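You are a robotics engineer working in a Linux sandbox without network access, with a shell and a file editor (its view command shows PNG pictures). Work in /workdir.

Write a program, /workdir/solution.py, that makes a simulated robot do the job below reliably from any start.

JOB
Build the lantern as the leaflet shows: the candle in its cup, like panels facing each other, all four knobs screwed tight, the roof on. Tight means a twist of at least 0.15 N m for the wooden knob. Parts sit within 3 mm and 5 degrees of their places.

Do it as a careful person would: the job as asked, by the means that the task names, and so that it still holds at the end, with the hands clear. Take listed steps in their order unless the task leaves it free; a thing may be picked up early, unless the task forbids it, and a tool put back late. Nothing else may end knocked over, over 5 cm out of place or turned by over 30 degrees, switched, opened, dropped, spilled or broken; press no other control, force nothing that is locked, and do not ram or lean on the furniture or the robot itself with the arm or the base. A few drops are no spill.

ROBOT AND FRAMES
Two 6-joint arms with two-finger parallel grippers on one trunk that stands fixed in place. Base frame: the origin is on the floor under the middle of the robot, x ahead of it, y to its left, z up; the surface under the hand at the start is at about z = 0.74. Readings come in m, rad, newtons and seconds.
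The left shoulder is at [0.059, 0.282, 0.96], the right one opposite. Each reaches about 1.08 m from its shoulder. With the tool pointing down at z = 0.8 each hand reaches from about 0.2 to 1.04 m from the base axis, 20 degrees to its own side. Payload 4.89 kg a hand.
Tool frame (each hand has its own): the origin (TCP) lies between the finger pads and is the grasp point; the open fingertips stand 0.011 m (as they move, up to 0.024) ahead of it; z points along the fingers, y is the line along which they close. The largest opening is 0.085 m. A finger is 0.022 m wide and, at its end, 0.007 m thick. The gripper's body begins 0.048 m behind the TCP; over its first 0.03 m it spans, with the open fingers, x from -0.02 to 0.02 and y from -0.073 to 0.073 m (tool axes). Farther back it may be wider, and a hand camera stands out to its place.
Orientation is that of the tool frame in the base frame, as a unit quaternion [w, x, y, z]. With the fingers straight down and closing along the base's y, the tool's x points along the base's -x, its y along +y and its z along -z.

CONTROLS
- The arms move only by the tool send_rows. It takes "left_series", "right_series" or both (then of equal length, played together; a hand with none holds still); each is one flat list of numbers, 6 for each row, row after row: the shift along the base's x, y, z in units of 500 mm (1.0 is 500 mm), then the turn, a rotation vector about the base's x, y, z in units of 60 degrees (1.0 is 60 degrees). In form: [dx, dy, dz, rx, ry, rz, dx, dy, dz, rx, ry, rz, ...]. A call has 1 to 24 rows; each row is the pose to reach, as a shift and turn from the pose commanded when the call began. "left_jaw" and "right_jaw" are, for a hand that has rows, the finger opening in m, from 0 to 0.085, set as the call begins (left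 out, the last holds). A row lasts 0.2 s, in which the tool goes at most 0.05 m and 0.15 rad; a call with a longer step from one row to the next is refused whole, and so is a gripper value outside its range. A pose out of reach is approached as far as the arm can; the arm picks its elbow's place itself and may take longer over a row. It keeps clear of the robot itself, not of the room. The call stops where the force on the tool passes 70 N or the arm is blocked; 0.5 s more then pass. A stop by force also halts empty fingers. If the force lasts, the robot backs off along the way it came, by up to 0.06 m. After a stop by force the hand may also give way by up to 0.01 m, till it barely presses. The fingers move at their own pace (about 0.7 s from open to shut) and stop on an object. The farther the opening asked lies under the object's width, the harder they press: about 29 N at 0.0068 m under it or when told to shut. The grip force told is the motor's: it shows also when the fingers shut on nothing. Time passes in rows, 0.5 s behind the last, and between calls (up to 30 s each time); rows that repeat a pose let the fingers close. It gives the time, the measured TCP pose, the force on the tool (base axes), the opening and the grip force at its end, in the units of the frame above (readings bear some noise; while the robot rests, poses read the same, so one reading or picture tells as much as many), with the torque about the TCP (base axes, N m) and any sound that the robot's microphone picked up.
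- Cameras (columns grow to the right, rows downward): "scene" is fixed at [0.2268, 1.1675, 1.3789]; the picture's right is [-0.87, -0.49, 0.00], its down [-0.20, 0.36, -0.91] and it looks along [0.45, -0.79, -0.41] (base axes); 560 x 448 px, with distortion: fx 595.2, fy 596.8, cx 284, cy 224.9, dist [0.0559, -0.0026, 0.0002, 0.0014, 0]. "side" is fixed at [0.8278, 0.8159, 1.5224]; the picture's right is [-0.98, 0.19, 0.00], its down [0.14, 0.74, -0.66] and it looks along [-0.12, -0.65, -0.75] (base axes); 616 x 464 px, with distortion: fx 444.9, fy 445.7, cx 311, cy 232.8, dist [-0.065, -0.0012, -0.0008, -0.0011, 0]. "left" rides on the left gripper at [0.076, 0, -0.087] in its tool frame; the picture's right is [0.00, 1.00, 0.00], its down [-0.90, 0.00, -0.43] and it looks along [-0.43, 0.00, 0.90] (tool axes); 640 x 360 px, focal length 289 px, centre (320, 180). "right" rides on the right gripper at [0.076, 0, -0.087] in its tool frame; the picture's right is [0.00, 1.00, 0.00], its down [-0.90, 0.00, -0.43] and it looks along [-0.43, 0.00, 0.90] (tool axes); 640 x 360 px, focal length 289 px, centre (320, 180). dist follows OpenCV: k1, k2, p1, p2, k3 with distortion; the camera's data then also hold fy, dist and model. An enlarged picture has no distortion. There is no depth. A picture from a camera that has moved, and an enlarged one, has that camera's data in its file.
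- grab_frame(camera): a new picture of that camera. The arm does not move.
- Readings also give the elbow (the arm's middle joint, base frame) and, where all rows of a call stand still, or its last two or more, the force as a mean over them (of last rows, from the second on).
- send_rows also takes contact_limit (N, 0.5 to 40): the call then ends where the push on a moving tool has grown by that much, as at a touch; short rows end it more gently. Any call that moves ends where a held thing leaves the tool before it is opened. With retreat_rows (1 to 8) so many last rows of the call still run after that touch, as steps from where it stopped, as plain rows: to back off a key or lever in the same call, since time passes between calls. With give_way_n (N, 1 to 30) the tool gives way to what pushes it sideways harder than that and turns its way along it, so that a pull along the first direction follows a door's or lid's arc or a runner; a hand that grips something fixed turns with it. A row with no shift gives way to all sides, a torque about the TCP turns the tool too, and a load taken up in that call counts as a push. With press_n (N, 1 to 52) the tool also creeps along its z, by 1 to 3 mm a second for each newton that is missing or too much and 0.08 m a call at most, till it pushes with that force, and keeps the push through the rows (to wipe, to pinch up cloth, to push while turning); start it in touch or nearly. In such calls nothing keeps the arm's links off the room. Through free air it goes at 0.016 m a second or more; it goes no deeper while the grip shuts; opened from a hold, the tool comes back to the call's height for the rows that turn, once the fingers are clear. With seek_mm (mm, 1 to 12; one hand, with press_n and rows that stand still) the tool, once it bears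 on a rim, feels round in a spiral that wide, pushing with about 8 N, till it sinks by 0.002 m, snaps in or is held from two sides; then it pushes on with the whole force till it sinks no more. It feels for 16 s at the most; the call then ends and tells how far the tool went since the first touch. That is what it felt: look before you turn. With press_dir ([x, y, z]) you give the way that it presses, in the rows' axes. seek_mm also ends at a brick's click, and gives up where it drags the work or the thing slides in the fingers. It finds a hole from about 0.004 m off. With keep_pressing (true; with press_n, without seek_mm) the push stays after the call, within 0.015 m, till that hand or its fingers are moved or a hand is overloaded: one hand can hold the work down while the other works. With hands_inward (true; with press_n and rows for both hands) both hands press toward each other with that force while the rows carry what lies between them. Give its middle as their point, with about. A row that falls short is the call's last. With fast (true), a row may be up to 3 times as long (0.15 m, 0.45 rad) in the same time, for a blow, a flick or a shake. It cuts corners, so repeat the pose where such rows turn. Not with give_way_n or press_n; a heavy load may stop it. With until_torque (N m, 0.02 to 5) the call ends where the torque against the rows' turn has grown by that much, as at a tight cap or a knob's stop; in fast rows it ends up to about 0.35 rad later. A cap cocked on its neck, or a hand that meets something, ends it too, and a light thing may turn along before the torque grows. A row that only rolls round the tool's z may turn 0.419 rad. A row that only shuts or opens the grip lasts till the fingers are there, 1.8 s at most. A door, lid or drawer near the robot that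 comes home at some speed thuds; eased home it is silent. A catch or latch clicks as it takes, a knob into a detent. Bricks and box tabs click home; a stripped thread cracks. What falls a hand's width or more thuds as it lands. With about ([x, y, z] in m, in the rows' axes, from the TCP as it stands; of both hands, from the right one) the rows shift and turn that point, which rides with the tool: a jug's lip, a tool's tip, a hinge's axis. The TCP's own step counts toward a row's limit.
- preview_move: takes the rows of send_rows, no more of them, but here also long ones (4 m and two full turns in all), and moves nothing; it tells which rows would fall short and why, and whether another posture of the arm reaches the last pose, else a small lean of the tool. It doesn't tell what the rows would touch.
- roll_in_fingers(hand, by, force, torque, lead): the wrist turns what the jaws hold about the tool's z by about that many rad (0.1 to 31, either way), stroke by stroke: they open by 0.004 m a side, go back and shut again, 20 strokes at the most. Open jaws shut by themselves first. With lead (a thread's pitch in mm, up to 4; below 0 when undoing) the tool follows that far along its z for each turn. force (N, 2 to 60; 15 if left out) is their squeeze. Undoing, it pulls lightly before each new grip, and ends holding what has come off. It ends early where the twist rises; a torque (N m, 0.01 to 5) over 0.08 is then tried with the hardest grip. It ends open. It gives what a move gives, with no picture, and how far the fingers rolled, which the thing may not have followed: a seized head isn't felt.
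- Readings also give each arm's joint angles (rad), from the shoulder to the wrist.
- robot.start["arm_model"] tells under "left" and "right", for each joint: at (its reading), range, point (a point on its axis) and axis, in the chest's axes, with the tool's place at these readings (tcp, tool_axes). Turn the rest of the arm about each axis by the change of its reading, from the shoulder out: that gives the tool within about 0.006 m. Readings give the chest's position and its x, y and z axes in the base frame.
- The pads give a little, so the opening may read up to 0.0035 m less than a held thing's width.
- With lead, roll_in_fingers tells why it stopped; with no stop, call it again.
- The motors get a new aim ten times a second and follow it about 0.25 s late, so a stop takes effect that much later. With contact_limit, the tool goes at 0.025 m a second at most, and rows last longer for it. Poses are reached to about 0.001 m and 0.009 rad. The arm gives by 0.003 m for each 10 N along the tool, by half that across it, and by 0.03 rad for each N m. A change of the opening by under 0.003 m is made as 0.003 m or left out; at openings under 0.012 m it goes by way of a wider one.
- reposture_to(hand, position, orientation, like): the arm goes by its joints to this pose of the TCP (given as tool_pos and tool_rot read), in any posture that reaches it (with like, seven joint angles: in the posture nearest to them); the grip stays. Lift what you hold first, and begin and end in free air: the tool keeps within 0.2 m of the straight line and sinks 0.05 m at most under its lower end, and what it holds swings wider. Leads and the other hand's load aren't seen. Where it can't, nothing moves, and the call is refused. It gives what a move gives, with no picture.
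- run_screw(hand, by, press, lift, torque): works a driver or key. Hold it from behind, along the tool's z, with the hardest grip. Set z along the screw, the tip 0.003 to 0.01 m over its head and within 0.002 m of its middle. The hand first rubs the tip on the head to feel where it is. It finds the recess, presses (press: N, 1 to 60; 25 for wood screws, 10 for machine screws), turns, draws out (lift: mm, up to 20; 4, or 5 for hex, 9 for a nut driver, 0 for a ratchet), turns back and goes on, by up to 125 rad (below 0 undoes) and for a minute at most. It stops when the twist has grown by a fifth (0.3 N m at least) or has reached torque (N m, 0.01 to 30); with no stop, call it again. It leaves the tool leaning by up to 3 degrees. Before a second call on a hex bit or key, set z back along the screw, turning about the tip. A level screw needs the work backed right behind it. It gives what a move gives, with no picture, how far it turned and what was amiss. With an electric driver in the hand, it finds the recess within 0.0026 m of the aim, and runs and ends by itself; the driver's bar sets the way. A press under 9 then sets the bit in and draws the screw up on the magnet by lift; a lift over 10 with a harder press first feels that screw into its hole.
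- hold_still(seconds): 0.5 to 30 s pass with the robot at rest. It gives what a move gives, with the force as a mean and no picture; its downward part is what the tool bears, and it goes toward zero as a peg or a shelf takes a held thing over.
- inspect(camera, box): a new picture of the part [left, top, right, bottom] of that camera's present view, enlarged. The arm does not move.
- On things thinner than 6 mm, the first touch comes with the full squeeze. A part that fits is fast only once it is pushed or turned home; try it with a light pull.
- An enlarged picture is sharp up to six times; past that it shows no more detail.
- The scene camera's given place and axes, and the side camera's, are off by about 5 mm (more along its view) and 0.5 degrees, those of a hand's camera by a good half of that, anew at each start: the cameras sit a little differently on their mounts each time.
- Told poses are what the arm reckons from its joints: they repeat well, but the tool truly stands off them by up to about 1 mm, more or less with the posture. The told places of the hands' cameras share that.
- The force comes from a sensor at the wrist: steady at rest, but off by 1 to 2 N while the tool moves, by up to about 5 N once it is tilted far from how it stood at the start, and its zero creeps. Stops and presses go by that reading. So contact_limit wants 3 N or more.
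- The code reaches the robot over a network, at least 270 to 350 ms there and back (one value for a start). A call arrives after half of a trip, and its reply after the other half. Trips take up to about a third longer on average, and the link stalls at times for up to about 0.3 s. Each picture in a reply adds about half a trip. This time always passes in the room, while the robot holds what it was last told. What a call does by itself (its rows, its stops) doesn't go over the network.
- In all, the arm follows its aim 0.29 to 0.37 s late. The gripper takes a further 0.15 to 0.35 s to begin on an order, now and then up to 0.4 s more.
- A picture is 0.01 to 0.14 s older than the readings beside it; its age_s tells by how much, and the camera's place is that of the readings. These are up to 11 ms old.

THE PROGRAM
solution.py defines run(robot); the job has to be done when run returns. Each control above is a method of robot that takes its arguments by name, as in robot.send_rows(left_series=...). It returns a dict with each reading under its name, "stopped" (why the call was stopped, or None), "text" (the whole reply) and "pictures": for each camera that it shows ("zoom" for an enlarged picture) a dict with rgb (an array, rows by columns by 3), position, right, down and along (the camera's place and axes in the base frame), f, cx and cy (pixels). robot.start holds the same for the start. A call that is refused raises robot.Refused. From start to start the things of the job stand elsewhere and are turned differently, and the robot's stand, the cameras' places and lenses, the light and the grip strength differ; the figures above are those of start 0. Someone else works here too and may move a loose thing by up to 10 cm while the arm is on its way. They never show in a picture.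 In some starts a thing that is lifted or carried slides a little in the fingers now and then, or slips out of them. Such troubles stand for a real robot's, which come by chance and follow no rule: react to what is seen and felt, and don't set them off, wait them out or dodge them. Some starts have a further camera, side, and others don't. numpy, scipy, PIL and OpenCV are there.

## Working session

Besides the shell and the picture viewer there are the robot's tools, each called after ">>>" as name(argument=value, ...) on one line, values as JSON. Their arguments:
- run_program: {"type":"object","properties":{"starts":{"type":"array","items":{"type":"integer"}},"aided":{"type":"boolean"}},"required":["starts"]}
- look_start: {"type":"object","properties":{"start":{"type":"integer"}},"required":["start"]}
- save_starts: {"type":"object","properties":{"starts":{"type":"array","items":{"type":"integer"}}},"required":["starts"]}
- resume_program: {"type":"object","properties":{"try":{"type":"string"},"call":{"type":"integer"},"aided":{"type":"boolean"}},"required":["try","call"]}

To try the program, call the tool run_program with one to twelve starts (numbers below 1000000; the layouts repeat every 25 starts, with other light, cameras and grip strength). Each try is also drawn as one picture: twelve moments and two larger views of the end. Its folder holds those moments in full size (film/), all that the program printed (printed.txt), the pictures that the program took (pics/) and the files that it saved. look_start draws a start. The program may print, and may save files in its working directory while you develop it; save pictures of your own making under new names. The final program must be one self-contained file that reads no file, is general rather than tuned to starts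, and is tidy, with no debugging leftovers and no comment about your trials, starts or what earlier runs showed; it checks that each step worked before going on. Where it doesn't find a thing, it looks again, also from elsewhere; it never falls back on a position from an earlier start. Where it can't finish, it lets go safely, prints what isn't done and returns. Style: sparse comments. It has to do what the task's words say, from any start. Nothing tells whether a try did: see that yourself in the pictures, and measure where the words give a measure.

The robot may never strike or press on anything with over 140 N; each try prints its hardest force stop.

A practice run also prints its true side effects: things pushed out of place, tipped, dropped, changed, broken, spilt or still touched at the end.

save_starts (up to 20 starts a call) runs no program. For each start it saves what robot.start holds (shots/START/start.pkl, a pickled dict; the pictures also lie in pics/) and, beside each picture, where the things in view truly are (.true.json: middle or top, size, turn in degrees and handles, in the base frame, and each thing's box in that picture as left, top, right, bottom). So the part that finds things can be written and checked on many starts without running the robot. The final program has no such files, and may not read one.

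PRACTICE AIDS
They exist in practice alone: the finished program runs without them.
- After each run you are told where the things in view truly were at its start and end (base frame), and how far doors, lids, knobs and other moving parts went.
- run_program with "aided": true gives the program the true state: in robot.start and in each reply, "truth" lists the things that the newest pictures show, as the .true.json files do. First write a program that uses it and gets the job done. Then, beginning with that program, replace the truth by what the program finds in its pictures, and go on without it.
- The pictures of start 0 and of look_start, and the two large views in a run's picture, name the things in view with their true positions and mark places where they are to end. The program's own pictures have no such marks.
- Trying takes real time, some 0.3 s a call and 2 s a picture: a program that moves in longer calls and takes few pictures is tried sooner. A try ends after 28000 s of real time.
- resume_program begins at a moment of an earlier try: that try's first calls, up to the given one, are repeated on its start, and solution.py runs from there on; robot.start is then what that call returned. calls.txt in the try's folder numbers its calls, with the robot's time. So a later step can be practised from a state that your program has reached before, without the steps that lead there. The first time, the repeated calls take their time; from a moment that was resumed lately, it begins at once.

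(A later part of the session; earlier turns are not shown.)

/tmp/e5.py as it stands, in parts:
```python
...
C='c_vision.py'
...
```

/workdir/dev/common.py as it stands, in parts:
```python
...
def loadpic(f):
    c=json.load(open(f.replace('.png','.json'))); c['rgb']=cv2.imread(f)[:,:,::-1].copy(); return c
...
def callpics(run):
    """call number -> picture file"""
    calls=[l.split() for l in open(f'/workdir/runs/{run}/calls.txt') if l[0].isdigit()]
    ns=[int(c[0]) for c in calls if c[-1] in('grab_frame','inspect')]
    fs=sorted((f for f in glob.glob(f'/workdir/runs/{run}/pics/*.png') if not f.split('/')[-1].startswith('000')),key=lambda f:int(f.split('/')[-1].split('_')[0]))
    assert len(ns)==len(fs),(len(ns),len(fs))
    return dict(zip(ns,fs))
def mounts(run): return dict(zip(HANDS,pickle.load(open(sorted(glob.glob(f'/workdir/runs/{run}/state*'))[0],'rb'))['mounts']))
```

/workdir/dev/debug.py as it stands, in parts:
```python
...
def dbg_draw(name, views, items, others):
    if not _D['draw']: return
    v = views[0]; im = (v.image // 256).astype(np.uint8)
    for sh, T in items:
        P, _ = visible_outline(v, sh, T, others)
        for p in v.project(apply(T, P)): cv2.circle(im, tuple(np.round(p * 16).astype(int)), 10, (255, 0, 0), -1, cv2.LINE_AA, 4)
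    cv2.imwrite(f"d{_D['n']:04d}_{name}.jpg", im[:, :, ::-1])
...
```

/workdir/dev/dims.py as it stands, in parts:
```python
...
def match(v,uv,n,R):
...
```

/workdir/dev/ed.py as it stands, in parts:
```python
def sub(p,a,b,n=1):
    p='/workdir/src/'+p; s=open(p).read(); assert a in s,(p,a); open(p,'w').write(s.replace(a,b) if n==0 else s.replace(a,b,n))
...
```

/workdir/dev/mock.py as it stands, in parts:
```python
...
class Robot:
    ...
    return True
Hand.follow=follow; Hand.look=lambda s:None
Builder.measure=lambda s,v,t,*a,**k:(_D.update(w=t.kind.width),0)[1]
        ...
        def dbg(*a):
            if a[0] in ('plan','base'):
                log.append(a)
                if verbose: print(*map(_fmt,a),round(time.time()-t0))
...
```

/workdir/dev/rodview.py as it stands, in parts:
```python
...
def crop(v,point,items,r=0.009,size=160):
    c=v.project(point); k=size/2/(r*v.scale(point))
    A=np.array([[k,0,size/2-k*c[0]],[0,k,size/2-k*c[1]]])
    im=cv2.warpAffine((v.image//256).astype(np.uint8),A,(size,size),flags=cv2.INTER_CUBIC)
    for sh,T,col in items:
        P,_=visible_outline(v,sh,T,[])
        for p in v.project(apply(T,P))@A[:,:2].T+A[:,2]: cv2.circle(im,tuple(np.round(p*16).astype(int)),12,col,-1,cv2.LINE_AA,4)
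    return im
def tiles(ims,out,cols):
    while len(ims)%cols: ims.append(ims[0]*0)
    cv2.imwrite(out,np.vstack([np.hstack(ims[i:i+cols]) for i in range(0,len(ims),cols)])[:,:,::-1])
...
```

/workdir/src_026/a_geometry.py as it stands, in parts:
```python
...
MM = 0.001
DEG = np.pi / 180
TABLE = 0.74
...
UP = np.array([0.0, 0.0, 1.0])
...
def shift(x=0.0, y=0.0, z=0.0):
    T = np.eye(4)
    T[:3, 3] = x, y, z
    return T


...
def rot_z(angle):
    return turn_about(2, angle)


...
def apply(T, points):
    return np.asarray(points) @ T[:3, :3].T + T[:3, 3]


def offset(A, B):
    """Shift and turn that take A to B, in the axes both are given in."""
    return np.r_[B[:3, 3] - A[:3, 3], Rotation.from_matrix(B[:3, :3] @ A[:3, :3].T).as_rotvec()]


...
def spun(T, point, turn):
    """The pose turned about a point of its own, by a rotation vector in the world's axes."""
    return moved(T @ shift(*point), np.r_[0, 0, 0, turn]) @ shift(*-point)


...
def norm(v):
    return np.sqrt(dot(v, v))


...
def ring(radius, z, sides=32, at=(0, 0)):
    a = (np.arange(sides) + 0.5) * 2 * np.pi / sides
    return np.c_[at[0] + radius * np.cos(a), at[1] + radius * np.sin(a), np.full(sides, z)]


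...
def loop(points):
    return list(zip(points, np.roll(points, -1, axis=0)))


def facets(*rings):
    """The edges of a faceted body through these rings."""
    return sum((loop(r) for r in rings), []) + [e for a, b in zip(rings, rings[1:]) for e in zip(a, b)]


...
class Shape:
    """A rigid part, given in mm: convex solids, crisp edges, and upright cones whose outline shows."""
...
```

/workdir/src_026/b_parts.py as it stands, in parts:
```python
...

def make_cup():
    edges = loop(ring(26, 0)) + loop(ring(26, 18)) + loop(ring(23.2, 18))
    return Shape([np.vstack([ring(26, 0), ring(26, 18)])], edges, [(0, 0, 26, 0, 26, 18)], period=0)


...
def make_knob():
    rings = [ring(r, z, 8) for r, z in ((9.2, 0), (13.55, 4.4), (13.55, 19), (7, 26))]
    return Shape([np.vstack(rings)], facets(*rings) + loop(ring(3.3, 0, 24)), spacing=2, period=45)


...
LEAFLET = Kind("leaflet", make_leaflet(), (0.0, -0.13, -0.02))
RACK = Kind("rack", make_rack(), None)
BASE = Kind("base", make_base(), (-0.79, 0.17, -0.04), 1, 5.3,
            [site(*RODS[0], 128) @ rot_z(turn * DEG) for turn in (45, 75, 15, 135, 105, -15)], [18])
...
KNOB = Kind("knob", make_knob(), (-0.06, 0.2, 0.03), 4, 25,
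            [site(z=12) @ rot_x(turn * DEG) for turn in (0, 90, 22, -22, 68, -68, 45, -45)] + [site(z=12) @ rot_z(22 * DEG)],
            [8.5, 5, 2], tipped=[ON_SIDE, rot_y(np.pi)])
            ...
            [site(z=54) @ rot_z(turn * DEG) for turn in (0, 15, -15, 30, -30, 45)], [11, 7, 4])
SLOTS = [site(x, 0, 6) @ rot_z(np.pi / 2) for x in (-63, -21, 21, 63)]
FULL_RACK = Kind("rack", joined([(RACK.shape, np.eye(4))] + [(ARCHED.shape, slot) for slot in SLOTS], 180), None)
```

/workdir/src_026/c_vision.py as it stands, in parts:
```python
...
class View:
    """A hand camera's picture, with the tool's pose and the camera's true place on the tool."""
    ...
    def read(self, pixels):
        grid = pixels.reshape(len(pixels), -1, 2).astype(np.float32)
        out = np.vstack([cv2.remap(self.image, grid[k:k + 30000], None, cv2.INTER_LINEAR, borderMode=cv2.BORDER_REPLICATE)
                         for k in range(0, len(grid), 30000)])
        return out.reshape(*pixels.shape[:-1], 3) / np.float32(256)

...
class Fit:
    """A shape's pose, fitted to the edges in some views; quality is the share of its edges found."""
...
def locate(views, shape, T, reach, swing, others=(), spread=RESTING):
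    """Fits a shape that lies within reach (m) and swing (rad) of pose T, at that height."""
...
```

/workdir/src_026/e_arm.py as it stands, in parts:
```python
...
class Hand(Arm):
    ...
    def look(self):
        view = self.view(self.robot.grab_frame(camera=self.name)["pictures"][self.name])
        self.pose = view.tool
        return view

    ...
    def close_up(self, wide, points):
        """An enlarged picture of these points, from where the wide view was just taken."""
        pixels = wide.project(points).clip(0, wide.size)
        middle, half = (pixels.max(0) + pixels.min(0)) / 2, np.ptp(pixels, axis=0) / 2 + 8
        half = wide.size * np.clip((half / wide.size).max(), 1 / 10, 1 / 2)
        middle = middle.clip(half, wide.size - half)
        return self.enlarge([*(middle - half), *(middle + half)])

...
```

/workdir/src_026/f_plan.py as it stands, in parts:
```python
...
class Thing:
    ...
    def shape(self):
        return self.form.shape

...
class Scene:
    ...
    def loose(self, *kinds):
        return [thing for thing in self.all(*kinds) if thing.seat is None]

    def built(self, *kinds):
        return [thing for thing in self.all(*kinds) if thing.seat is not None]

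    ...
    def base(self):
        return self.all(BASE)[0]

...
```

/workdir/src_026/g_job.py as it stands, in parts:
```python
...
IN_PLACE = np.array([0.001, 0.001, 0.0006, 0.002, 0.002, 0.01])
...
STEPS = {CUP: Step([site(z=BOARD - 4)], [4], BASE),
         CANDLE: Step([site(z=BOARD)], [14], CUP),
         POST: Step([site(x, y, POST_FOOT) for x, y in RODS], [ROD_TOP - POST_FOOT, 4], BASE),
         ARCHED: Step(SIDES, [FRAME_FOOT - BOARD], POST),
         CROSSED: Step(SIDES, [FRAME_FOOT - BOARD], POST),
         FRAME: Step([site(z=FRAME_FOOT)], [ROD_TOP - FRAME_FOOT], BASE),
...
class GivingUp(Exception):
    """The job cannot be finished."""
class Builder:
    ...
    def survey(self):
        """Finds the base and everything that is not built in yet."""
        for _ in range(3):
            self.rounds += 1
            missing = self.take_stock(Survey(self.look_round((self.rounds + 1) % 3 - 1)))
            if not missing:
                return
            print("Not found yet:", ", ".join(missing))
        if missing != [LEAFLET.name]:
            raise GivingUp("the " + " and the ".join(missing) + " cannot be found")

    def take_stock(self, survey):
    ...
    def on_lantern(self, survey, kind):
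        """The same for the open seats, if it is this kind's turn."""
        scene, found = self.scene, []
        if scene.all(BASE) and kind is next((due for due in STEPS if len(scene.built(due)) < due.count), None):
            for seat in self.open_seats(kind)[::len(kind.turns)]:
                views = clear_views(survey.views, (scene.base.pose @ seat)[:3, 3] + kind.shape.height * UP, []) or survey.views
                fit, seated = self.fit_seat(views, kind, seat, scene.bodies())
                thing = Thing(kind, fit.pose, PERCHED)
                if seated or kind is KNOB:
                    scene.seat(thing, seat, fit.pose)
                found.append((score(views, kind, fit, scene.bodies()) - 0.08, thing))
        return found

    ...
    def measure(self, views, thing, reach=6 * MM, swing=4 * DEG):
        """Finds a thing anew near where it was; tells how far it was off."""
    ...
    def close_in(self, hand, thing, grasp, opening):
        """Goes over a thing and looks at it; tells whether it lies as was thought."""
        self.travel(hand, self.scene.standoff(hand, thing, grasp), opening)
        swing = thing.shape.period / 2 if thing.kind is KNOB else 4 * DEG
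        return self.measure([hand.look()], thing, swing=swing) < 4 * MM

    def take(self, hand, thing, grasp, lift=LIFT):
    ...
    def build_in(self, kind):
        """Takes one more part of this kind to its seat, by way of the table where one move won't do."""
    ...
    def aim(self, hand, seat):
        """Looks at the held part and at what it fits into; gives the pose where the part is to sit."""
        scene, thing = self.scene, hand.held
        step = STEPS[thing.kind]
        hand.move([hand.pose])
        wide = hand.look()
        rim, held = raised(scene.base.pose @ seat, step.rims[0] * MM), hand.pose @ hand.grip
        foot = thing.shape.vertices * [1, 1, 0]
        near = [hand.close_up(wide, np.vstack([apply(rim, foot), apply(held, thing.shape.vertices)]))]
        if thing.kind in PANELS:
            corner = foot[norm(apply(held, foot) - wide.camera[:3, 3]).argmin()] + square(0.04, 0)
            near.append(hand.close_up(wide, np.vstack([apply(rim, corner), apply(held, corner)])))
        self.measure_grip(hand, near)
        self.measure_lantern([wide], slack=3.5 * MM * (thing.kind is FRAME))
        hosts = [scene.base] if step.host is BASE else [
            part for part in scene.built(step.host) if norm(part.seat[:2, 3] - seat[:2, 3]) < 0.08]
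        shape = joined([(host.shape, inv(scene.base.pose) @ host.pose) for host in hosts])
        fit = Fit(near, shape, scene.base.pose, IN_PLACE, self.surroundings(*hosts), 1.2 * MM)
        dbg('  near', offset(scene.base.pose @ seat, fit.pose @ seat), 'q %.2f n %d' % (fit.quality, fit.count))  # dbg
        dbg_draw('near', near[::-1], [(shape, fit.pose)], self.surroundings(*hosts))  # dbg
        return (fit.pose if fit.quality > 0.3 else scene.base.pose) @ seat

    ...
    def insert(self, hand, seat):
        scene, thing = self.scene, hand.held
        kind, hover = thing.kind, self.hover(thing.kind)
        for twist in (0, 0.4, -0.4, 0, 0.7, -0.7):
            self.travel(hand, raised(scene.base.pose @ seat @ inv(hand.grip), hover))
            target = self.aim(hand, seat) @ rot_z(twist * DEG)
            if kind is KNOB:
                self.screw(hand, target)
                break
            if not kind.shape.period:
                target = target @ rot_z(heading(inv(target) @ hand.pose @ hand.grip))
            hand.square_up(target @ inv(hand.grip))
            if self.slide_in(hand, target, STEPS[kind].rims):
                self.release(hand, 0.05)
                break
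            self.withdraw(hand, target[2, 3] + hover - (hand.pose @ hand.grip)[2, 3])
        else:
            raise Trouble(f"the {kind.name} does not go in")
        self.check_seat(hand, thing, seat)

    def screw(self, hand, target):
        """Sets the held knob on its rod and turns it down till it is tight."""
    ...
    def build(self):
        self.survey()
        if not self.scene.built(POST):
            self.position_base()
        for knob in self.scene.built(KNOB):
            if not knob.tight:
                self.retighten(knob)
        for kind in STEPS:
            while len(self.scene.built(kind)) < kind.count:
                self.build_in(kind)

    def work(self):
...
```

```bash
cd /workdir; cat dev/ed.py; python3 - <<'EOF'
exec(open('dev/ed.py').read())
sub('b_parts.py','''def make_cup():''','''def make_stub():
    """The end of a rod where it stands out of the top frame."""
    tip = ring(2, 6, 24)
    return Shape([np.vstack([ring(3.07, 0, 24), ring(3.07, 5, 24), tip])], loop(tip),
                 [(0, 0, 3.07, 0, 3.07, 5), (0, 0, 3.07, 5, 2, 6)], spacing=0.4, period=0)


def make_cup():''')
sub('b_parts.py','''SLOTS = [''','''STUB = make_stub()
SLOTS = [''')
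g='g_job.py'
sub(g,'''        """Looks at the held part and at what it fits into; gives the pose where the part is to sit."""''',
'''        """Looks at the held part and at what it fits into; gives the pose where the part is to sit, or None."""''')
sub(g,'''        hosts = [scene.base] if step.host is BASE else [
''','''        if thing.kind is KNOB:
            expected = scene.base.pose @ seat
            fit = locate(near, STUB, expected, 4 * MM, 0, [(thing.shape, hand.pose @ hand.grip)], IN_PLACE)
            dbg('  near', offset(expected, fit.pose), 'q %.2f n %d' % (fit.quality, fit.count))  # dbg
            dbg_draw('near', near, [(STUB, fit.pose)], [])  # dbg
            least = 0.5 if norm(offset(expected, fit.pose)[:2]) < 1.5 * MM else 0.62
            return fit.pose if fit.quality > least and fit.count > 40 else None
        hosts = [scene.base] if step.host is BASE else [
''')
sub(g,'''            target = self.aim(hand, seat) @ rot_z(twist * DEG)
            if kind is KNOB:
                self.screw(hand, target)
                break
''','''            target = self.aim(hand, seat)
            if target is None:
                hover += 4 * MM
                continue
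            if kind is KNOB:
                self.screw(hand, target)
                break
            target = target @ rot_z(twist * DEG)
''')
sub(g,'''        swing = thing.shape.period / 2 if thing.kind is KNOB else 4 * DEG
        return self.measure([hand.look()], thing, swing=swing) < 4 * MM
''','''        view, swing = hand.look(), 4 * DEG
        if thing.kind is KNOB:
            view, swing = hand.close_up(view, apply(thing.pose, thing.shape.vertices)), thing.shape.period / 2
        return self.measure([view], thing, swing=swing) < 4 * MM
''')
sub(g,'''        if missing != [LEAFLET.name]:
            raise GivingUp("the " + " and the ".join(missing) + " cannot be found")
''','''        for kind in (BASE, RACK, self.due()):
            if kind and not self.scene.loose(kind):
                raise GivingUp(f"the {kind.name} cannot be found")

    def due(self):
        return next((kind for kind in STEPS if len(self.scene.built(kind)) < kind.count), None)
''')
sub(g,'''kind is next((due for due in STEPS if len(scene.built(due)) < due.count), None):''','''kind is self.due():''')
sub(g,'''        for kind in STEPS:
            while len(self.scene.built(kind)) < kind.count:
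                self.build_in(kind)
''','''        while self.due():
            self.build_in(self.due())
''')
EOF
sed -i 's/^Hand.follow=follow; Hand.look=lambda s:None/Hand.follow=follow; Hand.look=Hand.close_up=lambda s,*a:None/' dev/mock.py; python3 build.py '' exp/tipping.py; (python3 dev/mock.py $(seq 0 12) > /tmp/mock1.txt 2>&1 &) ; python3 dev/mock.py $(seq 13 24) > /tmp/mock2.txt 2>&1; sleep 20; cut -c1-200 /tmp/mock1.txt /tmp/mock2.txt
```

```text
def sub(p,a,b,n=1):
    p='/workdir/src/'+p; s=open(p).read(); assert a in s,(p,a); open(p,'w').write(s.replace(a,b) if n==0 else s.replace(a,b,n))
def between(p,a,b,new):
    p='/workdir/src/'+p; s=open(p).read(); i=s.index(a); j=s.index(b,i) if b else len(s); open(p,'w').write(s[:i]+new+s[j:])
0 ok cpu 16 rows 1999 base (732.1 34.7 740.0|-71.0 t0.0) str 0.1 pulls 3 blk [] staged ['knob'] maxcost 1.09
1 ok cpu 19 rows 2167 base (739.7 -16.9 740.0|-122.0 t0.0) str 0.1 pulls 3 blk ['cup'] staged ['cup', 'knob'] maxcost 3.36
2 ok cpu 15 rows 2041 base (688.5 79.5 740.0|169.8 t0.0) str 0.1 pulls 3 blk [] staged [] maxcost 0.42
3 ok cpu 12 rows 1841 base (733.3 12.5 740.0|142.0 t0.0) str 0.0 pulls 1 blk [] staged [] maxcost 1.26
4 ok cpu 15 rows 2135 base (693.3 85.4 740.0|-77.6 t0.0) str 0.3 pulls 1 blk ['top frame'] staged ['top frame', 'knob'] maxcost 0.39
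5 ok cpu 15 rows 2030 base (723.8 -5.8 740.0|-19.5 t0.0) str 0.0 pulls 2 blk ['cup'] staged ['cup'] maxcost 0.72
6 ok cpu 12 rows 1833 base (700.6 -46.9 740.0|-29.2 t0.0) str 0.0 pulls 2 blk [] staged [] maxcost 3.56
7 ok cpu 19 rows 2054 base (703.8 -50.4 740.0|-26.1 t0.0) str 0.0 pulls 3 blk ['cup'] staged ['cup', 'knob'] maxcost 2.93
8 ok cpu 12 rows 1894 base (705.2 -56.5 740.0|142.1 t0.0) str 0.0 pulls 1 blk [] staged ['knob'] maxcost 1.14
9 ok cpu 13 rows 2013 base (730.5 20.8 740.0|-126.8 t0.0) str 0.0 pulls 1 blk [] staged ['knob'] maxcost 2.4
10 ok cpu 12 rows 1949 base (697.0 -32.0 740.0|178.0 t0.0) str 0.0 pulls 0 blk [] staged ['knob'] maxcost 0.18
11 ok cpu 17 rows 1998 base (724.5 14.6 740.0|-44.0 t0.0) str 0.0 pulls 3 blk [] staged ['knob', 'knob'] maxcost 1.01
12 ok cpu 18 rows 2169 base (723.1 -4.5 740.0|-92.2 t0.0) str 0.0 pulls 3 blk ['knob'] staged ['knob', 'cup'] maxcost 0.83
13 ok cpu 9 rows 1781 base (688.0 37.0 740.0|168.0 t0.0) str 0.0 pulls 0 blk [] staged [] maxcost 0.37
14 ok cpu 15 rows 2060 base (735.2 2.5 740.0|73.9 t0.0) str 0.0 pulls 2 blk [] staged ['cup'] maxcost 1.92
15 ok cpu 17 rows 1967 base (714.9 48.5 740.0|-171.7 t0.0) str 0.1 pulls 3 blk ['cup'] staged ['cup'] maxcost 0.09
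16 ok cpu 20 rows 2045 base (736.4 20.0 740.0|-135.7 t0.0) str 0.0 pulls 3 blk ['candle', 'knob'] staged ['knob'] maxcost 0.39
17 ok cpu 15 rows 1933 base (727.5 11.4 740.0|108.7 t0.0) str 0.0 pulls 2 blk [] staged ['knob'] maxcost 0.37
18 ok cpu 21 rows 2192 base (740.0 1.0 740.0|151.1 t0.0) str 0.0 pulls 3 blk ['knob', 'knob'] staged ['knob', 'knob'] maxcost 0.38
19 ok cpu 12 rows 1963 base (716.2 40.3 740.0|-98.5 t0.0) str 0.0 pulls 1 blk [] staged ['knob'] maxcost 1.63
20 ok cpu 12 rows 1946 base (697.4 50.2 740.0|179.0 t0.0) str 0.0 pulls 1 blk [] staged [] maxcost 0.73
21 ok cpu 15 rows 1986 base (727.9 9.4 740.0|65.0 t0.0) str 0.0 pulls 2 blk [] staged ['knob'] maxcost 0.2
22 ok cpu 15 rows 2079 base (726.4 0.6 740.0|172.7 t0.0) str 0.0 pulls 2 blk [] staged ['cup'] maxcost 1.52
23 ok cpu 16 rows 2054 base (728.8 16.5 740.0|170.9 t0.0) str 0.0 pulls 2 blk ['cup'] staged ['cup'] maxcost 1.07
24 ok cpu 18 rows 2084 base (693.8 -73.6 740.0|-131.8 t0.0) str 0.0 pulls 3 blk ['candle'] staged ['knob'] maxcost 3.12
```

>>> run_program(starts=[2,13,21,3])

```text
start 2: the program ran to its end; ended at 596 s after 244 calls; force stops 0; side effects: none; picture: runs/028_start2/film.png
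truly, at the start (base frame, m): lantern base middle [0.917, 0.08, 0.815], turned 168.0 degrees; candle cup middle [0.668, -0.286, 0.749], turned -2.0 degrees; flameless candle middle [0.718, -0.061, 0.778], turned -159.0 degrees; corner post middle [0.91, 0.353, 0.795], turned -88.0 degrees; corner post middle [0.689, 0.455, 0.795], turned -86.0 degrees; corner post middle [0.818, 0.424, 0.795], turned -111.0 degrees; corner post middle [1.01, 0.481, 0.795], turned -82.0 degrees; arched panel middle [0.762, 0.265, 0.799], turned -90.0 degrees; crossed panel middle [0.804, 0.265, 0.799], turned -90.0 degrees; arched panel middle [0.846, 0.265, 0.799], turned -90.0 degrees; crossed panel middle [0.888, 0.265, 0.799], turned -90.0 degrees; top frame middle [0.947, -0.188, 0.746], turned 153.0 degrees; lantern roof middle [0.899, -0.363, 0.771], turned 179.0 degrees; wooden knob middle [0.666, -0.397, 0.753], turned -111.0 degrees; wooden knob middle [0.958, -0.476, 0.753], turned -16.0 degrees; wooden knob middle [0.768, -0.256, 0.753], turned -168.0 degrees
truly, at the end (base frame, m): lantern base middle [0.917, 0.08, 0.815], turned 168.0 degrees; candle cup middle [0.668, -0.286, 0.749], turned -2.0 degrees; flameless candle middle [0.691, 0.015, 0.778], turned -134.0 degrees; corner post middle [0.91, 0.353, 0.795], turned -88.0 degrees; corner post middle [0.689, 0.455, 0.795], turned -86.0 degrees; corner post middle [0.818, 0.424, 0.795], turned -111.0 degrees; corner post middle [1.01, 0.481, 0.795], turned -82.0 degrees; arched panel middle [0.762, 0.265, 0.799], turned -90.0 degrees; crossed panel middle [0.804, 0.265, 0.799], turned -90.0 degrees; arched panel middle [0.846, 0.265, 0.799], turned -90.0 degrees; crossed panel middle [0.888, 0.265, 0.799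], turned -90.0 degrees; top frame middle [0.947, -0.188, 0.746], turned 153.0 degrees; lantern roof middle [0.899, -0.363, 0.771], turned 179.0 degrees; wooden knob middle [0.706, -0.434, 0.753], turned -83.0 degrees; wooden knob middle [0.958, -0.476, 0.753], turned -16.0 degrees; wooden knob middle [0.765, -0.238, 0.753], turned -113.0 degrees
Setback: tipped
Not done - cup: not built in (1); candle: not built in (1); post: not built in (4); arched panel: not built in (2); crossed panel: not built in (2); top frame: not built in (1); knob: not built in (4); roof: not built in (1)

start 13: the program ran to its end; ended at 584 s after 246 calls; force stops 0; side effects: none; picture: runs/028_start13/film.png
truly, at the start (base frame, m): lantern base middle [0.688, 0.037, 0.815], turned 168.0 degrees; candle cup middle [0.688, -0.236, 0.749], turned 74.0 degrees; flameless candle middle [0.743, -0.145, 0.778], turned -115.0 degrees; corner post middle [0.701, 0.312, 0.795], turned -112.0 degrees; corner post middle [0.775, 0.315, 0.795], turned -55.0 degrees; corner post middle [0.89, 0.355, 0.795], turned -115.0 degrees; corner post middle [0.996, 0.333, 0.795], turned -83.0 degrees; arched panel middle [0.762, 0.215, 0.799], turned -90.0 degrees; crossed panel middle [0.804, 0.215, 0.799], turned -90.0 degrees; arched panel middle [0.846, 0.215, 0.799], turned -90.0 degrees; crossed panel middle [0.888, 0.215, 0.799], turned -90.0 degrees; top frame middle [0.894, 0.022, 0.746], turned 21.0 degrees; lantern roof middle [0.661, -0.38, 0.771], turned 7.0 degrees; wooden knob middle [0.961, -0.369, 0.753], turned -29.0 degrees; wooden knob middle [0.912, -0.21, 0.753], turned -69.0 degrees; wooden knob middle [0.756, -0.361, 0.753], turned 13.0 degrees
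truly, at the end (base frame, m): lantern base middle [0.688, 0.037, 0.815], turned 168.0 degrees; candle cup middle [0.688, -0.236, 0.749], turned 74.0 degrees; flameless candle middle [0.797, -0.179, 0.778], turned 163.0 degrees; corner post middle [0.701, 0.312, 0.795], turned -112.0 degrees; corner post middle [0.775, 0.315, 0.795], turned -55.0 degrees; corner post middle [0.89, 0.355, 0.795], turned -115.0 degrees; corner post middle [0.996, 0.333, 0.795], turned -83.0 degrees; arched panel middle [0.762, 0.215, 0.799], turned -90.0 degrees; crossed panel middle [0.804, 0.215, 0.799], turned -90.0 degrees; arched panel middle [0.846, 0.215, 0.799], turned -90.0 degrees; crossed panel middle [0.888, 0.215, 0.799], turned -90.0 degrees; top frame middle [0.894, 0.022, 0.746], turned 21.0 degrees; lantern roof middle [0.661, -0.38, 0.771], turned 7.0 degrees; wooden knob middle [0.961, -0.369, 0.753], turned -29.0 degrees; wooden knob middle [0.84, -0.269, 0.753], turned -67.0 degrees; wooden knob middle [0.824, -0.36, 0.753], turned -157.0 degrees
Setback: tipped
Not done - cup: not built in (1); candle: not built in (1); post: not built in (4); arched panel: not built in (2); crossed panel: not built in (2); top frame: not built in (1); knob: not built in (4); roof: not built in (1)

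start 21: the program ran to its end; ended at 689 s after 306 calls; force stops 0; side effects: none; picture: runs/028_start21/film.png
truly, at the start (base frame, m): lantern base middle [0.897, 0.071, 0.815], turned 65.0 degrees; candle cup middle [0.654, -0.134, 0.749], turned -152.0 degrees; flameless candle middle [0.665, -0.287, 0.778], turned 143.0 degrees; corner post middle [0.78, 0.358, 0.795], turned -99.0 degrees; corner post middle [0.752, 0.497, 0.795], turned -110.0 degrees; corner post middle [0.8, 0.434, 0.795], turned -116.0 degrees; corner post middle [0.969, 0.385, 0.795], turned -121.0 degrees; arched panel middle [0.762, 0.265, 0.799], turned -90.0 degrees; crossed panel middle [0.804, 0.265, 0.799], turned -90.0 degrees; arched panel middle [0.846, 0.265, 0.799], turned -90.0 degrees; crossed panel middle [0.888, 0.265, 0.799], turned -90.0 degrees; top frame middle [0.922, -0.183, 0.746], turned 86.0 degrees; lantern roof middle [0.778, -0.197, 0.771], turned 87.0 degrees; wooden knob middle [0.728, -0.309, 0.753], turned -8.0 degrees; wooden knob middle [0.8, -0.404, 0.753], turned 73.0 degrees; wooden knob middle [0.988, -0.363, 0.753], turned 30.0 degrees
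truly, at the end (base frame, m): 
Setback: tipped
Setback: the knob is not where it was
Not done - cup: not built in (1); candle: not built in (1); post: not built in (4); arched panel: not built in (2); crossed panel: not built in (2); top frame: not built in (1); knob: not built in (4); roof: not built in (1)

start 3: the program ran to its end; ended at 598 s after 251 calls; force stops 0; side effects: none; picture: runs/028_start3/film.png
truly, at the start (base frame, m): lantern base middle [0.778, 0.018, 0.815], turned 142.0 degrees; candle cup middle [0.954, 0.017, 0.749], turned 74.0 degrees; flameless candle middle [0.66, -0.413, 0.778], turned 71.0 degrees; corner post middle [0.656, 0.279, 0.795], turned -114.0 degrees; corner post middle [0.938, 0.325, 0.795], turned -98.0 degrees; corner post middle [1.0, 0.374, 0.795], turned -47.0 degrees; corner post middle [0.768, 0.392, 0.795], turned -78.0 degrees; arched panel middle [0.762, 0.215, 0.799], turned -90.0 degrees; crossed panel middle [0.804, 0.215, 0.799], turned -90.0 degrees; arched panel middle [0.846, 0.215, 0.799], turned -90.0 degrees; crossed panel middle [0.888, 0.215, 0.799], turned -90.0 degrees; top frame middle [0.934, -0.238, 0.746], turned -99.0 degrees; lantern roof middle [0.868, -0.47, 0.771], turned -41.0 degrees; wooden knob middle [0.794, -0.371, 0.753], turned -178.0 degrees; wooden knob middle [0.763, -0.323, 0.753], turned -33.0 degrees; wooden knob middle [0.712, -0.249, 0.753], turned -75.0 degrees
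truly, at the end (base frame, m): 
Setback: tipped
Not done - cup: not built in (1); candle: not built in (1); post: not built in (4); arched panel: not built in (2); crossed panel: not built in (2); top frame: not built in (1); knob: not built in (4); roof: not built in (1)
```

```bash
cd /workdir; for s in 2 13 21 3; do echo == $s; grep -E "flipped|measure knob|SET|TIPPED|TIP F" runs/028_start$s/log.txt | awk '/flipped/{f=f" "$3"/"$4; next}{print $0, f; f=""}' | cut -c1-190 | grep -v candle; done
```

```text
== 2
#45   measure knob (665.8 -397.6 741.2|1.3 t0.1) <1.72 0.19 1.12|-0.04 0.04 -2.05> q 0.68 n 121  0.68/0.68 0.68/0.25 0.68/0.45
#60 TIPPED knob (673.0 -405.0 752.5|-90.0 t90.0) 
#64   measure knob (674.8 -405.1 753.8|-89.8 t90.0) <1.76 -0.12 1.32|0.00 -0.01 0.22> q 0.55 n 147  0.55/0.24 0.55/0.55 0.55/0.15
#77 TIPPED knob (705.0 -435.0 766.0|-165.0 t0.0) 
#81   measure knob (767.4 -257.0 740.6|34.6 t0.1) <0.72 0.02 1.12|0.03 0.05 -1.16> q 0.70 n 121  0.7/0.7 0.7/0.25 0.7/0.48
#96 TIPPED knob (778.0 -255.0 752.5|90.0 t90.0) 
#111 SETBACK tipped 
#154   measure knob (776.6 -254.9 752.4|7.3 t90.0) <-0.46 0.48 -0.01|-0.00 0.04 2.15> q 0.61 n 148  0.61/0.26 0.61/0.61 0.61/0.22
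#167 SET knob (765.0 -240.0 740.0|-45.0 t0.0) False 
#170   measure knob (763.6 -240.0 740.4|-44.9 t0.0) <-1.38 0.04 0.44|-0.01 0.04 0.06> q 0.67 n 149  0.67/0.67 0.67/0.18 0.67/0.46
#182 SET knob (765.0 -240.0 740.0|0.0 t0.0) False 
#218   measure knob (702.9 -434.8 741.8|15.0 t0.0) <0.10 -0.51 1.22|-0.01 0.01 -0.46> q 0.42 n 149  0.42/0.42 0.42/0.17 0.42/0.4
#228 SET knob (705.0 -435.0 740.0|-15.0 t0.0) False 
#231   measure knob (782.4 -119.2 740.7|-2.5 t0.0) <-0.29 -0.29 1.17|-0.02 0.04 1.25> q 0.67 n 149  0.67/0.67 0.67/0.22 0.67/0.43
#241 SET knob (780.0 -120.0 740.0|15.0 t0.0) False 
== 13
#45   measure knob (755.7 -361.6 741.2|35.6 t0.0) <-0.13 0.05 -0.35|-0.04 0.01 0.02> q 0.69 n 149  0.69/0.7 0.69/0.2 0.69/0.48
#58 TIPPED knob (776.3 -353.5 752.5|-60.0 t90.0) 
#62   measure knob (777.6 -352.5 754.5|-60.1 t90.0) <1.37 1.03 1.96|0.01 -0.01 -0.11> q 0.63 n 147  0.63/0.19 0.63/0.63 0.63/0.19
#77 TIPPED knob (825.0 -360.0 766.0|180.0 t0.0) 
#80   measure knob (833.1 -549.6 740.6|20.7 t0.1) <-0.39 0.88 -0.58|-0.05 -0.02 0.02> q 0.69 n 144  0.69/0.69 0.69/0.21 0.69/0.38
#93 TIPPED knob (840.0 -553.0 752.5|180.0 t90.0) 
#110 SETBACK tipped 
#182   measure knob (825.9 -360.3 742.4|-0.1 t0.0) <-0.56 -0.23 1.25|-0.00 -0.01 -2.55> q 0.40 n 149  0.4/0.41 0.4/0.23 0.4/0.43
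#193 SET knob (825.0 -360.0 740.0|0.0 t0.0) False 
#196   measure knob (839.1 -553.2 754.2|-86.5 t90.0) <-0.00 -12.54 13.90|-69.39 -68.95 -68.82> q 0.64 n 139  0.16/0.16 0.16/0.64 0.64/0.14
#200   measure knob (839.6 -552.8 754.0|-85.1 t89.9) <0.52 0.43 -0.14|0.03 0.00 0.06> q 0.66 n 139  0.66/0.19 0.66/0.65 0.66/0.18
#214 SET knob (840.0 -495.0 740.0|165.0 t0.0) False 
#217   measure knob (841.0 -494.9 741.3|165.3 t0.0) <1.04 0.12 1.31|0.01 -0.02 0.27> q 0.72 n 149  0.72/0.72 0.72/0.23 0.72/0.5
#229 SET knob (840.0 -495.0 740.0|165.0 t0.0) False 
#232   measure knob (911.9 -210.7 741.5|-1.6 t0.0) <-0.08 -0.29 0.75|0.01 -0.01 -0.01> q 0.65 n 149  0.65/0.65 0.65/0.17 0.65/0.44
#243 SET knob (840.0 -270.0 740.0|0.0 t0.0) False 
== 21
#45   measure knob (728.3 -309.1 741.3|14.5 t0.1) <1.25 -0.31 1.18|0.04 0.04 -0.64> q 0.60 n 149  0.6/0.6 0.6/0.18 0.6/0.41
#60 TIPPED knob (763.0 -315.0 752.5|90.0 t90.0) 
#64   measure knob (763.8 -314.9 754.3|90.1 t90.0) <0.78 0.06 1.75|0.01 0.01 0.06> q 0.57 n 147  0.57/0.17 0.57/0.57 0.57/0.17
#76 TIPPED knob (690.0 -420.0 766.0|135.0 t0.0) 
#80   measure knob (800.0 -403.9 741.3|5.3 t0.0) <0.60 -0.15 1.23|-0.03 0.03 -0.18> q 0.69 n 121  0.69/0.69 0.69/0.2 0.69/0.47
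#93 TIPPED knob (806.3 -398.5 752.5|-60.0 t90.0) 
#110 SETBACK tipped 
#182   measure knob (690.3 -419.7 766.9|178.7 t0.0) <-0.08 -0.58 25.47|-4.17 -179.92 -0.01> q 0.44 n 156  0.39/0.39 0.39/0.23 0.39/0.44
#182 SETBACK the knob is not where it was 
#225   measure knob (690.4 -420.0 742.6|-0.9 t0.0) <0.27 -0.56 1.19|0.01 -0.00 0.15> q 0.40 n 149  0.4/0.4 0.4/0.23 0.4/0.43
#239 SET knob (690.0 -420.0 740.0|-60.0 t0.0) False 
#242   measure knob (806.1 -397.6 753.8|-6.7 t90.0) <11.29 5.97 13.94|43.86 -78.57 1.48> q 0.61 n 147  0.17/0.19 0.19/0.61 0.61/0.17
#246   measure knob (806.1 -397.8 754.2|-23.5 t90.0) <0.03 -0.18 0.32|0.00 -0.02 0.10> q 0.52 n 145  0.52/0.22 0.52/0.52 0.52/0.19
#260 SET knob (810.0 -450.0 740.0|165.0 t0.0) False 
#263   measure knob (809.3 -450.5 741.5|165.2 t0.0) <-0.67 -0.50 1.50|0.01 0.01 0.20> q 0.65 n 149  0.65/0.65 0.65/0.16 0.65/0.45
#274 SET knob (810.0 -450.0 740.0|165.0 t0.0) False 
#277   measure knob (833.2 -335.7 741.5|34.7 t0.0) <-0.76 -0.03 2.23|0.00 0.01 0.45> q 0.62 n 148  0.62/0.62 0.62/0.2 0.62/0.42
#289 SET knob (840.0 -330.0 740.0|45.0 t0.0) False 
== 3
#45   measure knob (711.2 -250.2 741.3|37.2 t0.1) <-0.20 -1.52 0.30|0.05 -0.03 -0.26> q 0.65 n 144  0.65/0.65 0.65/0.23 0.65/0.39
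#58 TIPPED knob (698.5 -243.7 752.5|-123.4 t90.0) 
#62   measure knob (697.8 -243.1 753.2|-57.7 t90.0) <-0.68 0.62 0.65|-0.04 -0.02 -0.03> q 0.46 n 156  0.46/0.25 0.46/0.46 0.46/0.19
#77 TIPPED knob (690.0 -255.0 766.0|180.0 t0.0) 
#80   measure knob (701.7 -157.1 741.7|0.5 t0.0) <0.63 -0.76 0.30|0.03 0.02 -0.54> q 0.76 n 121  0.76/0.76 0.76/0.26 0.76/0.49
#94 TIPPED knob (711.5 -138.7 752.5|150.0 t90.0) 
#111 SETBACK tipped 
#188   measure knob (689.6 -255.3 743.0|-0.5 t0.0) <-0.11 -0.83 0.56|0.01 -0.02 -0.14> q 0.46 n 149  0.46/0.46 0.46/0.18 0.46/0.47
#201 SET knob (690.0 -255.0 740.0|0.0 t0.0) False 
#204   measure knob (711.8 -137.5 754.1|3.8 t90.0) <6.53 10.54 13.43|54.48 -74.30 37.19> q 0.61 n 146  0.19/0.18 0.19/0.61 0.61/0.14
#208   measure knob (712.0 -137.9 754.4|-24.7 t90.0) <0.14 -0.42 0.36|0.01 0.00 0.11> q 0.60 n 141  0.6/0.15 0.6/0.61 0.6/0.14
#222 SET knob (675.0 -150.0 740.0|-165.0 t0.0) False 
#225   measure knob (675.1 -149.7 741.7|-165.1 t0.0) <0.14 0.28 1.68|0.01 -0.01 -0.06> q 0.64 n 149  0.64/0.64 0.64/0.16 0.64/0.43
#235 SET knob (675.0 -150.0 740.0|-165.0 t0.0) False 
#238   measure knob (761.7 -323.4 741.7|34.6 t0.0) <0.12 0.07 1.42|0.01 -0.01 -1.15> q 0.70 n 148  0.7/0.7 0.7/0.25 0.7/0.48
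#248 SET knob (750.0 -315.0 740.0|45.0 t0.0) False 
```

```bash
cd /workdir; cat > dev/knobz.py <<'EOF'
exec(open('/workdir/dev/rodview.py').read().split("if __name__=='__main__':\n    ims")[0])
def cases():
    for s in (2,13,21,3):
        run=f'028_start{s}'; P=callpics(run); M=mounts(run)
        for l in open(f'/workdir/runs/{run}/log.txt'):
            m=re.match(r'#(\d+)   measure knob \((\S+) (\S+) (\S+)\|(\S+) t(\S+)\).* q (\S+)',l)
            if m:
                n=int(m[1]); hn=P[n-1].split('_')[-1][:-4]
                way='D' if (s,n) in ((2,218),(13,182),(21,182),(21,225),(3,188)) else 'L' if float(m[6])>45 else 'U'
                yield run,n,way,View(loadpic(P[n-1]),M[hn],0.041),View(loadpic(P[n]),M[hn],0.041),float(m[2])*MM,float(m[3])*MM
if __name__=='__main__':
    ims=[];ims2=[]
    for run,n,way,w,z,x,y in cases():
        if way=='D' or (way=='L' and len(ims2)<5):
            rest,per=KNOB.tipped[way=='D']
            f=locate([z],KNOB.shape,shift(x,y,TABLE)@rest,16*MM,per/2); c=apply(f.pose,KNOB.shape.middle)
            (ims if way=='D' else ims2).append(np.vstack([crop(z,c,[],0.02,300),crop(z,c,[(KNOB.shape,f.pose,(255,0,0))],0.02,300)])); print(run,n,f.quality)
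    tiles(ims+ims2,'/tmp/m.png',5)
EOF
python3 dev/knobz.py
```

```text
028_start2 64 0.6136288291702998
028_start2 154 0.641694451656352
028_start2 218 0.49384564513799356
028_start13 62 0.6502438769157907
028_start13 182 0.5185477171415142
028_start13 196 0.6848516686176812
028_start13 200 0.6926084299455686
028_start21 182 0.5124509007268204
028_start21 225 0.5050269697888298
028_start3 188 0.5515973013631302
```

View /tmp/m.png

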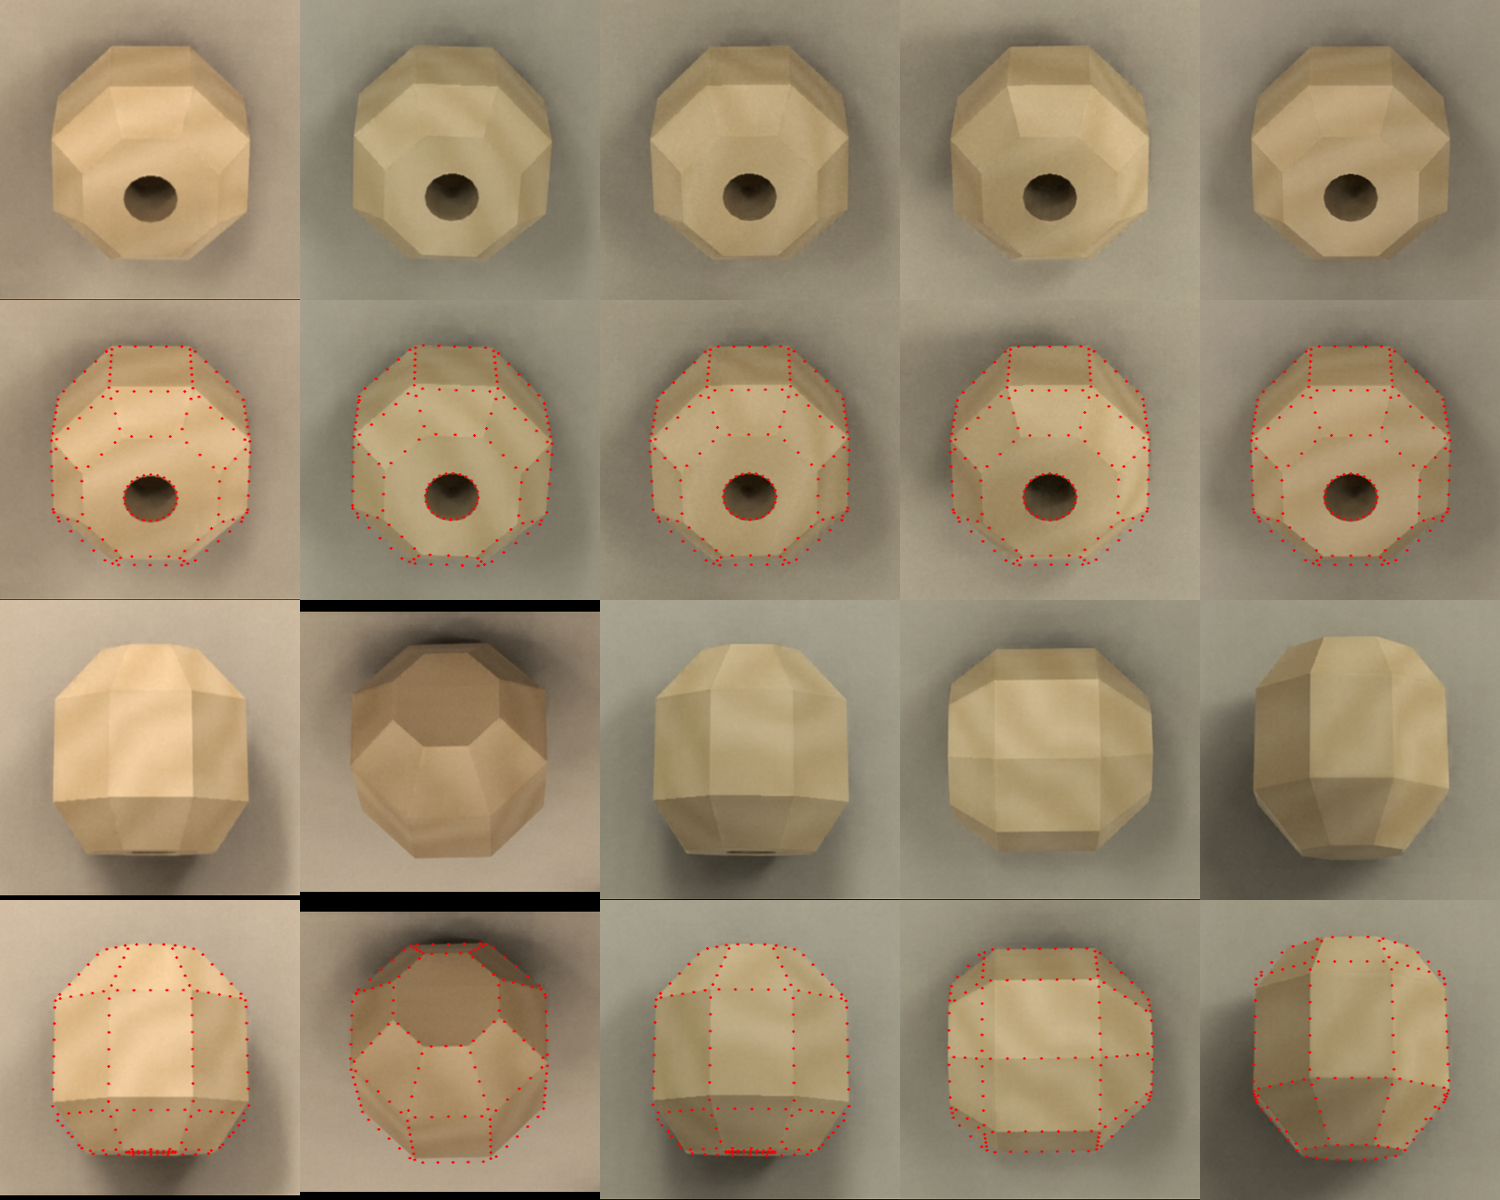

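```bash
cd /workdir; cat > dev/knobz2.py <<'EOF'
exec(open('/workdir/dev/knobz.py').read().split("if __name__=='__main__':\n    ims=[];ims2")[0])
def knob(p):
    rf,z1,R,z2,rt,H,rh=p
    rings=[ring(r,z,8) for r,z in ((rf,0),(R,z1),(R,z2),(rt,H))]
    return Shape([np.vstack(rings)],facets(*rings)+loop(ring(rh,0,24)),spacing=2,period=45)
p=np.array([9.2,6.2,13.55,19,7,26,3.3]); C=[]; sh=knob(p)
for k,(run,n,way,w,z,x,y) in enumerate(cases()):
    if way=='U' and k%2: continue
    rest,per=(KNOB.upright+KNOB.tipped)['ULD'.index(way)]
    C.append([z,locate([z],sh,shift(x,y,TABLE)@rest,16*MM,per/2).pose,way])
def q(p,keep=False):
    sh=knob(p); F=[Fit([z],sh,T,reach=0.8*MM) for z,T,_ in C]
    if keep:
        for c,f in zip(C,F): c[1]=f.pose
        print([ (w,round(np.mean([f.quality for c,f in zip(C,F) if c[2]==w]),3)) for w in 'ULD'])
    return np.mean([f.quality for f in F])
best=q(p,True)
for step in (0.3,0.15,0.07):
    for it in range(2):
        for i in range(7):
            for s in (1,-1):
                t=p.copy(); t[i]+=s*step; v=q(t)
                if v>best: best,p=v,t; break
    best=q(p,True); print(p,best)
EOF
python3 dev/knobz2.py
```

```text
[('U', np.float64(0.7)), ('L', np.float64(0.598)), ('D', np.float64(0.603))]
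[('U', np.float64(0.721)), ('L', np.float64(0.64)), ('D', np.float64(0.646))]
[ 9.2   5.9  13.55 19.    7.   26.    3.3 ] 0.6705445515689753
[('U', np.float64(0.724)), ('L', np.float64(0.668)), ('D', np.float64(0.738))]
[ 9.05  6.05 13.55 19.    7.   26.    3.3 ] 0.7020084117558877
[('U', np.float64(0.736)), ('L', np.float64(0.687)), ('D', np.float64(0.753))]
[ 8.98  6.05 13.48 19.    7.   26.    3.3 ] 0.7176699791335542
```

```bash
cd /workdir; python3 - <<'EOF'
exec(open('dev/ed.py').read())
sub('b_parts.py','((9.2, 0), (13.55, 4.4), (13.55, 19), (7, 26))','((9, 0), (13.5, 6), (13.5, 19), (7, 26))')
EOF
cat > dev/knobz3.py <<'EOF'
exec(open('/workdir/dev/knobz.py').read().split("if __name__=='__main__':\n    ims=[];ims2")[0])
ims=[]
for run,n,way,w,z,x,y in cases():
    r=[]
    for V in ([z],[w]):
        F=[locate(V,KNOB.shape,shift(x,y,TABLE)@rest,16*MM,per/2) for rest,per in KNOB.upright+KNOB.tipped]
        other=locate(V,KNOB.shape,spun(F[1].pose,KNOB.shape.middle,np.pi*UP),3*MM,20*DEG)
        r.append(' '.join('%.2f'%f.quality for f in F+[other]))
    print(run,n,way,*r,sep=' | ')
EOF
python3 dev/knobz3.py | sort -t'|' -k3,3
```

```text
028_start13 | 182 | D | 0.54 0.23 0.81 0.21 | 0.48 0.39 0.69 0.36
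028_start2 | 218 | D | 0.54 0.24 0.80 0.19 | 0.49 0.36 0.65 0.37
028_start21 | 182 | D | 0.52 0.23 0.76 0.17 | 0.47 0.37 0.68 0.33
028_start21 | 225 | D | 0.52 0.23 0.77 0.17 | 0.49 0.34 0.65 0.37
028_start3 | 188 | D | 0.59 0.23 0.83 0.22 | 0.48 0.39 0.71 0.42
028_start13 | 196 | L | 0.22 0.87 0.24 0.53 | 0.32 0.75 0.32 0.59
028_start13 | 200 | L | 0.24 0.84 0.20 0.42 | 0.30 0.67 0.27 0.59
028_start13 | 62 | L | 0.20 0.85 0.23 0.44 | 0.31 0.67 0.31 0.55
028_start2 | 154 | L | 0.30 0.74 0.24 0.46 | 0.32 0.62 0.32 0.41
028_start2 | 64 | L | 0.22 0.80 0.22 0.43 | 0.27 0.47 0.30 0.69
028_start21 | 242 | L | 0.20 0.75 0.18 0.41 | 0.29 0.70 0.28 0.55
028_start21 | 246 | L | 0.18 0.38 0.17 0.64 | 0.27 0.51 0.25 0.59
028_start21 | 64 | L | 0.19 0.76 0.21 0.40 | 0.24 0.65 0.24 0.50
028_start3 | 204 | L | 0.17 0.77 0.20 0.43 | 0.30 0.72 0.27 0.55
028_start3 | 208 | L | 0.19 0.79 0.21 0.36 | 0.29 0.54 0.20 0.64
028_start3 | 62 | L | 0.26 0.84 0.26 0.54 | 0.34 0.71 0.29 0.51
028_start13 | 217 | U | 0.82 0.24 0.53 0.17 | 0.73 0.39 0.55 0.34
028_start13 | 232 | U | 0.75 0.23 0.50 0.17 | 0.66 0.40 0.47 0.33
028_start13 | 45 | U | 0.79 0.29 0.56 0.21 | 0.66 0.38 0.50 0.36
028_start13 | 80 | U | 0.78 0.35 0.43 0.29 | 0.67 0.36 0.47 0.32
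028_start2 | 170 | U | 0.80 0.24 0.52 0.14 | 0.66 0.31 0.50 0.30
028_start2 | 231 | U | 0.79 0.25 0.49 0.16 | 0.69 0.32 0.50 0.28
028_start2 | 45 | U | 0.76 0.23 0.52 0.17 | 0.69 0.38 0.49 0.33
028_start2 | 81 | U | 0.73 0.31 0.48 0.14 | 0.65 0.42 0.48 0.32
028_start21 | 263 | U | 0.75 0.25 0.49 0.20 | 0.67 0.30 0.50 0.33
028_start21 | 277 | U | 0.75 0.26 0.48 0.17 | 0.63 0.38 0.46 0.35
028_start21 | 45 | U | 0.72 0.21 0.47 0.16 | 0.59 0.34 0.44 0.29
028_start21 | 80 | U | 0.73 0.28 0.48 0.17 | 0.64 0.37 0.47 0.31
028_start3 | 225 | U | 0.77 0.24 0.50 0.17 | 0.69 0.41 0.53 0.35
028_start3 | 238 | U | 0.80 0.27 0.51 0.16 | 0.72 0.39 0.53 0.33
028_start3 | 45 | U | 0.77 0.31 0.46 0.26 | 0.64 0.33 0.46 0.29
028_start3 | 80 | U | 0.78 0.35 0.53 0.17 | 0.64 0.41 0.49 0.35
```

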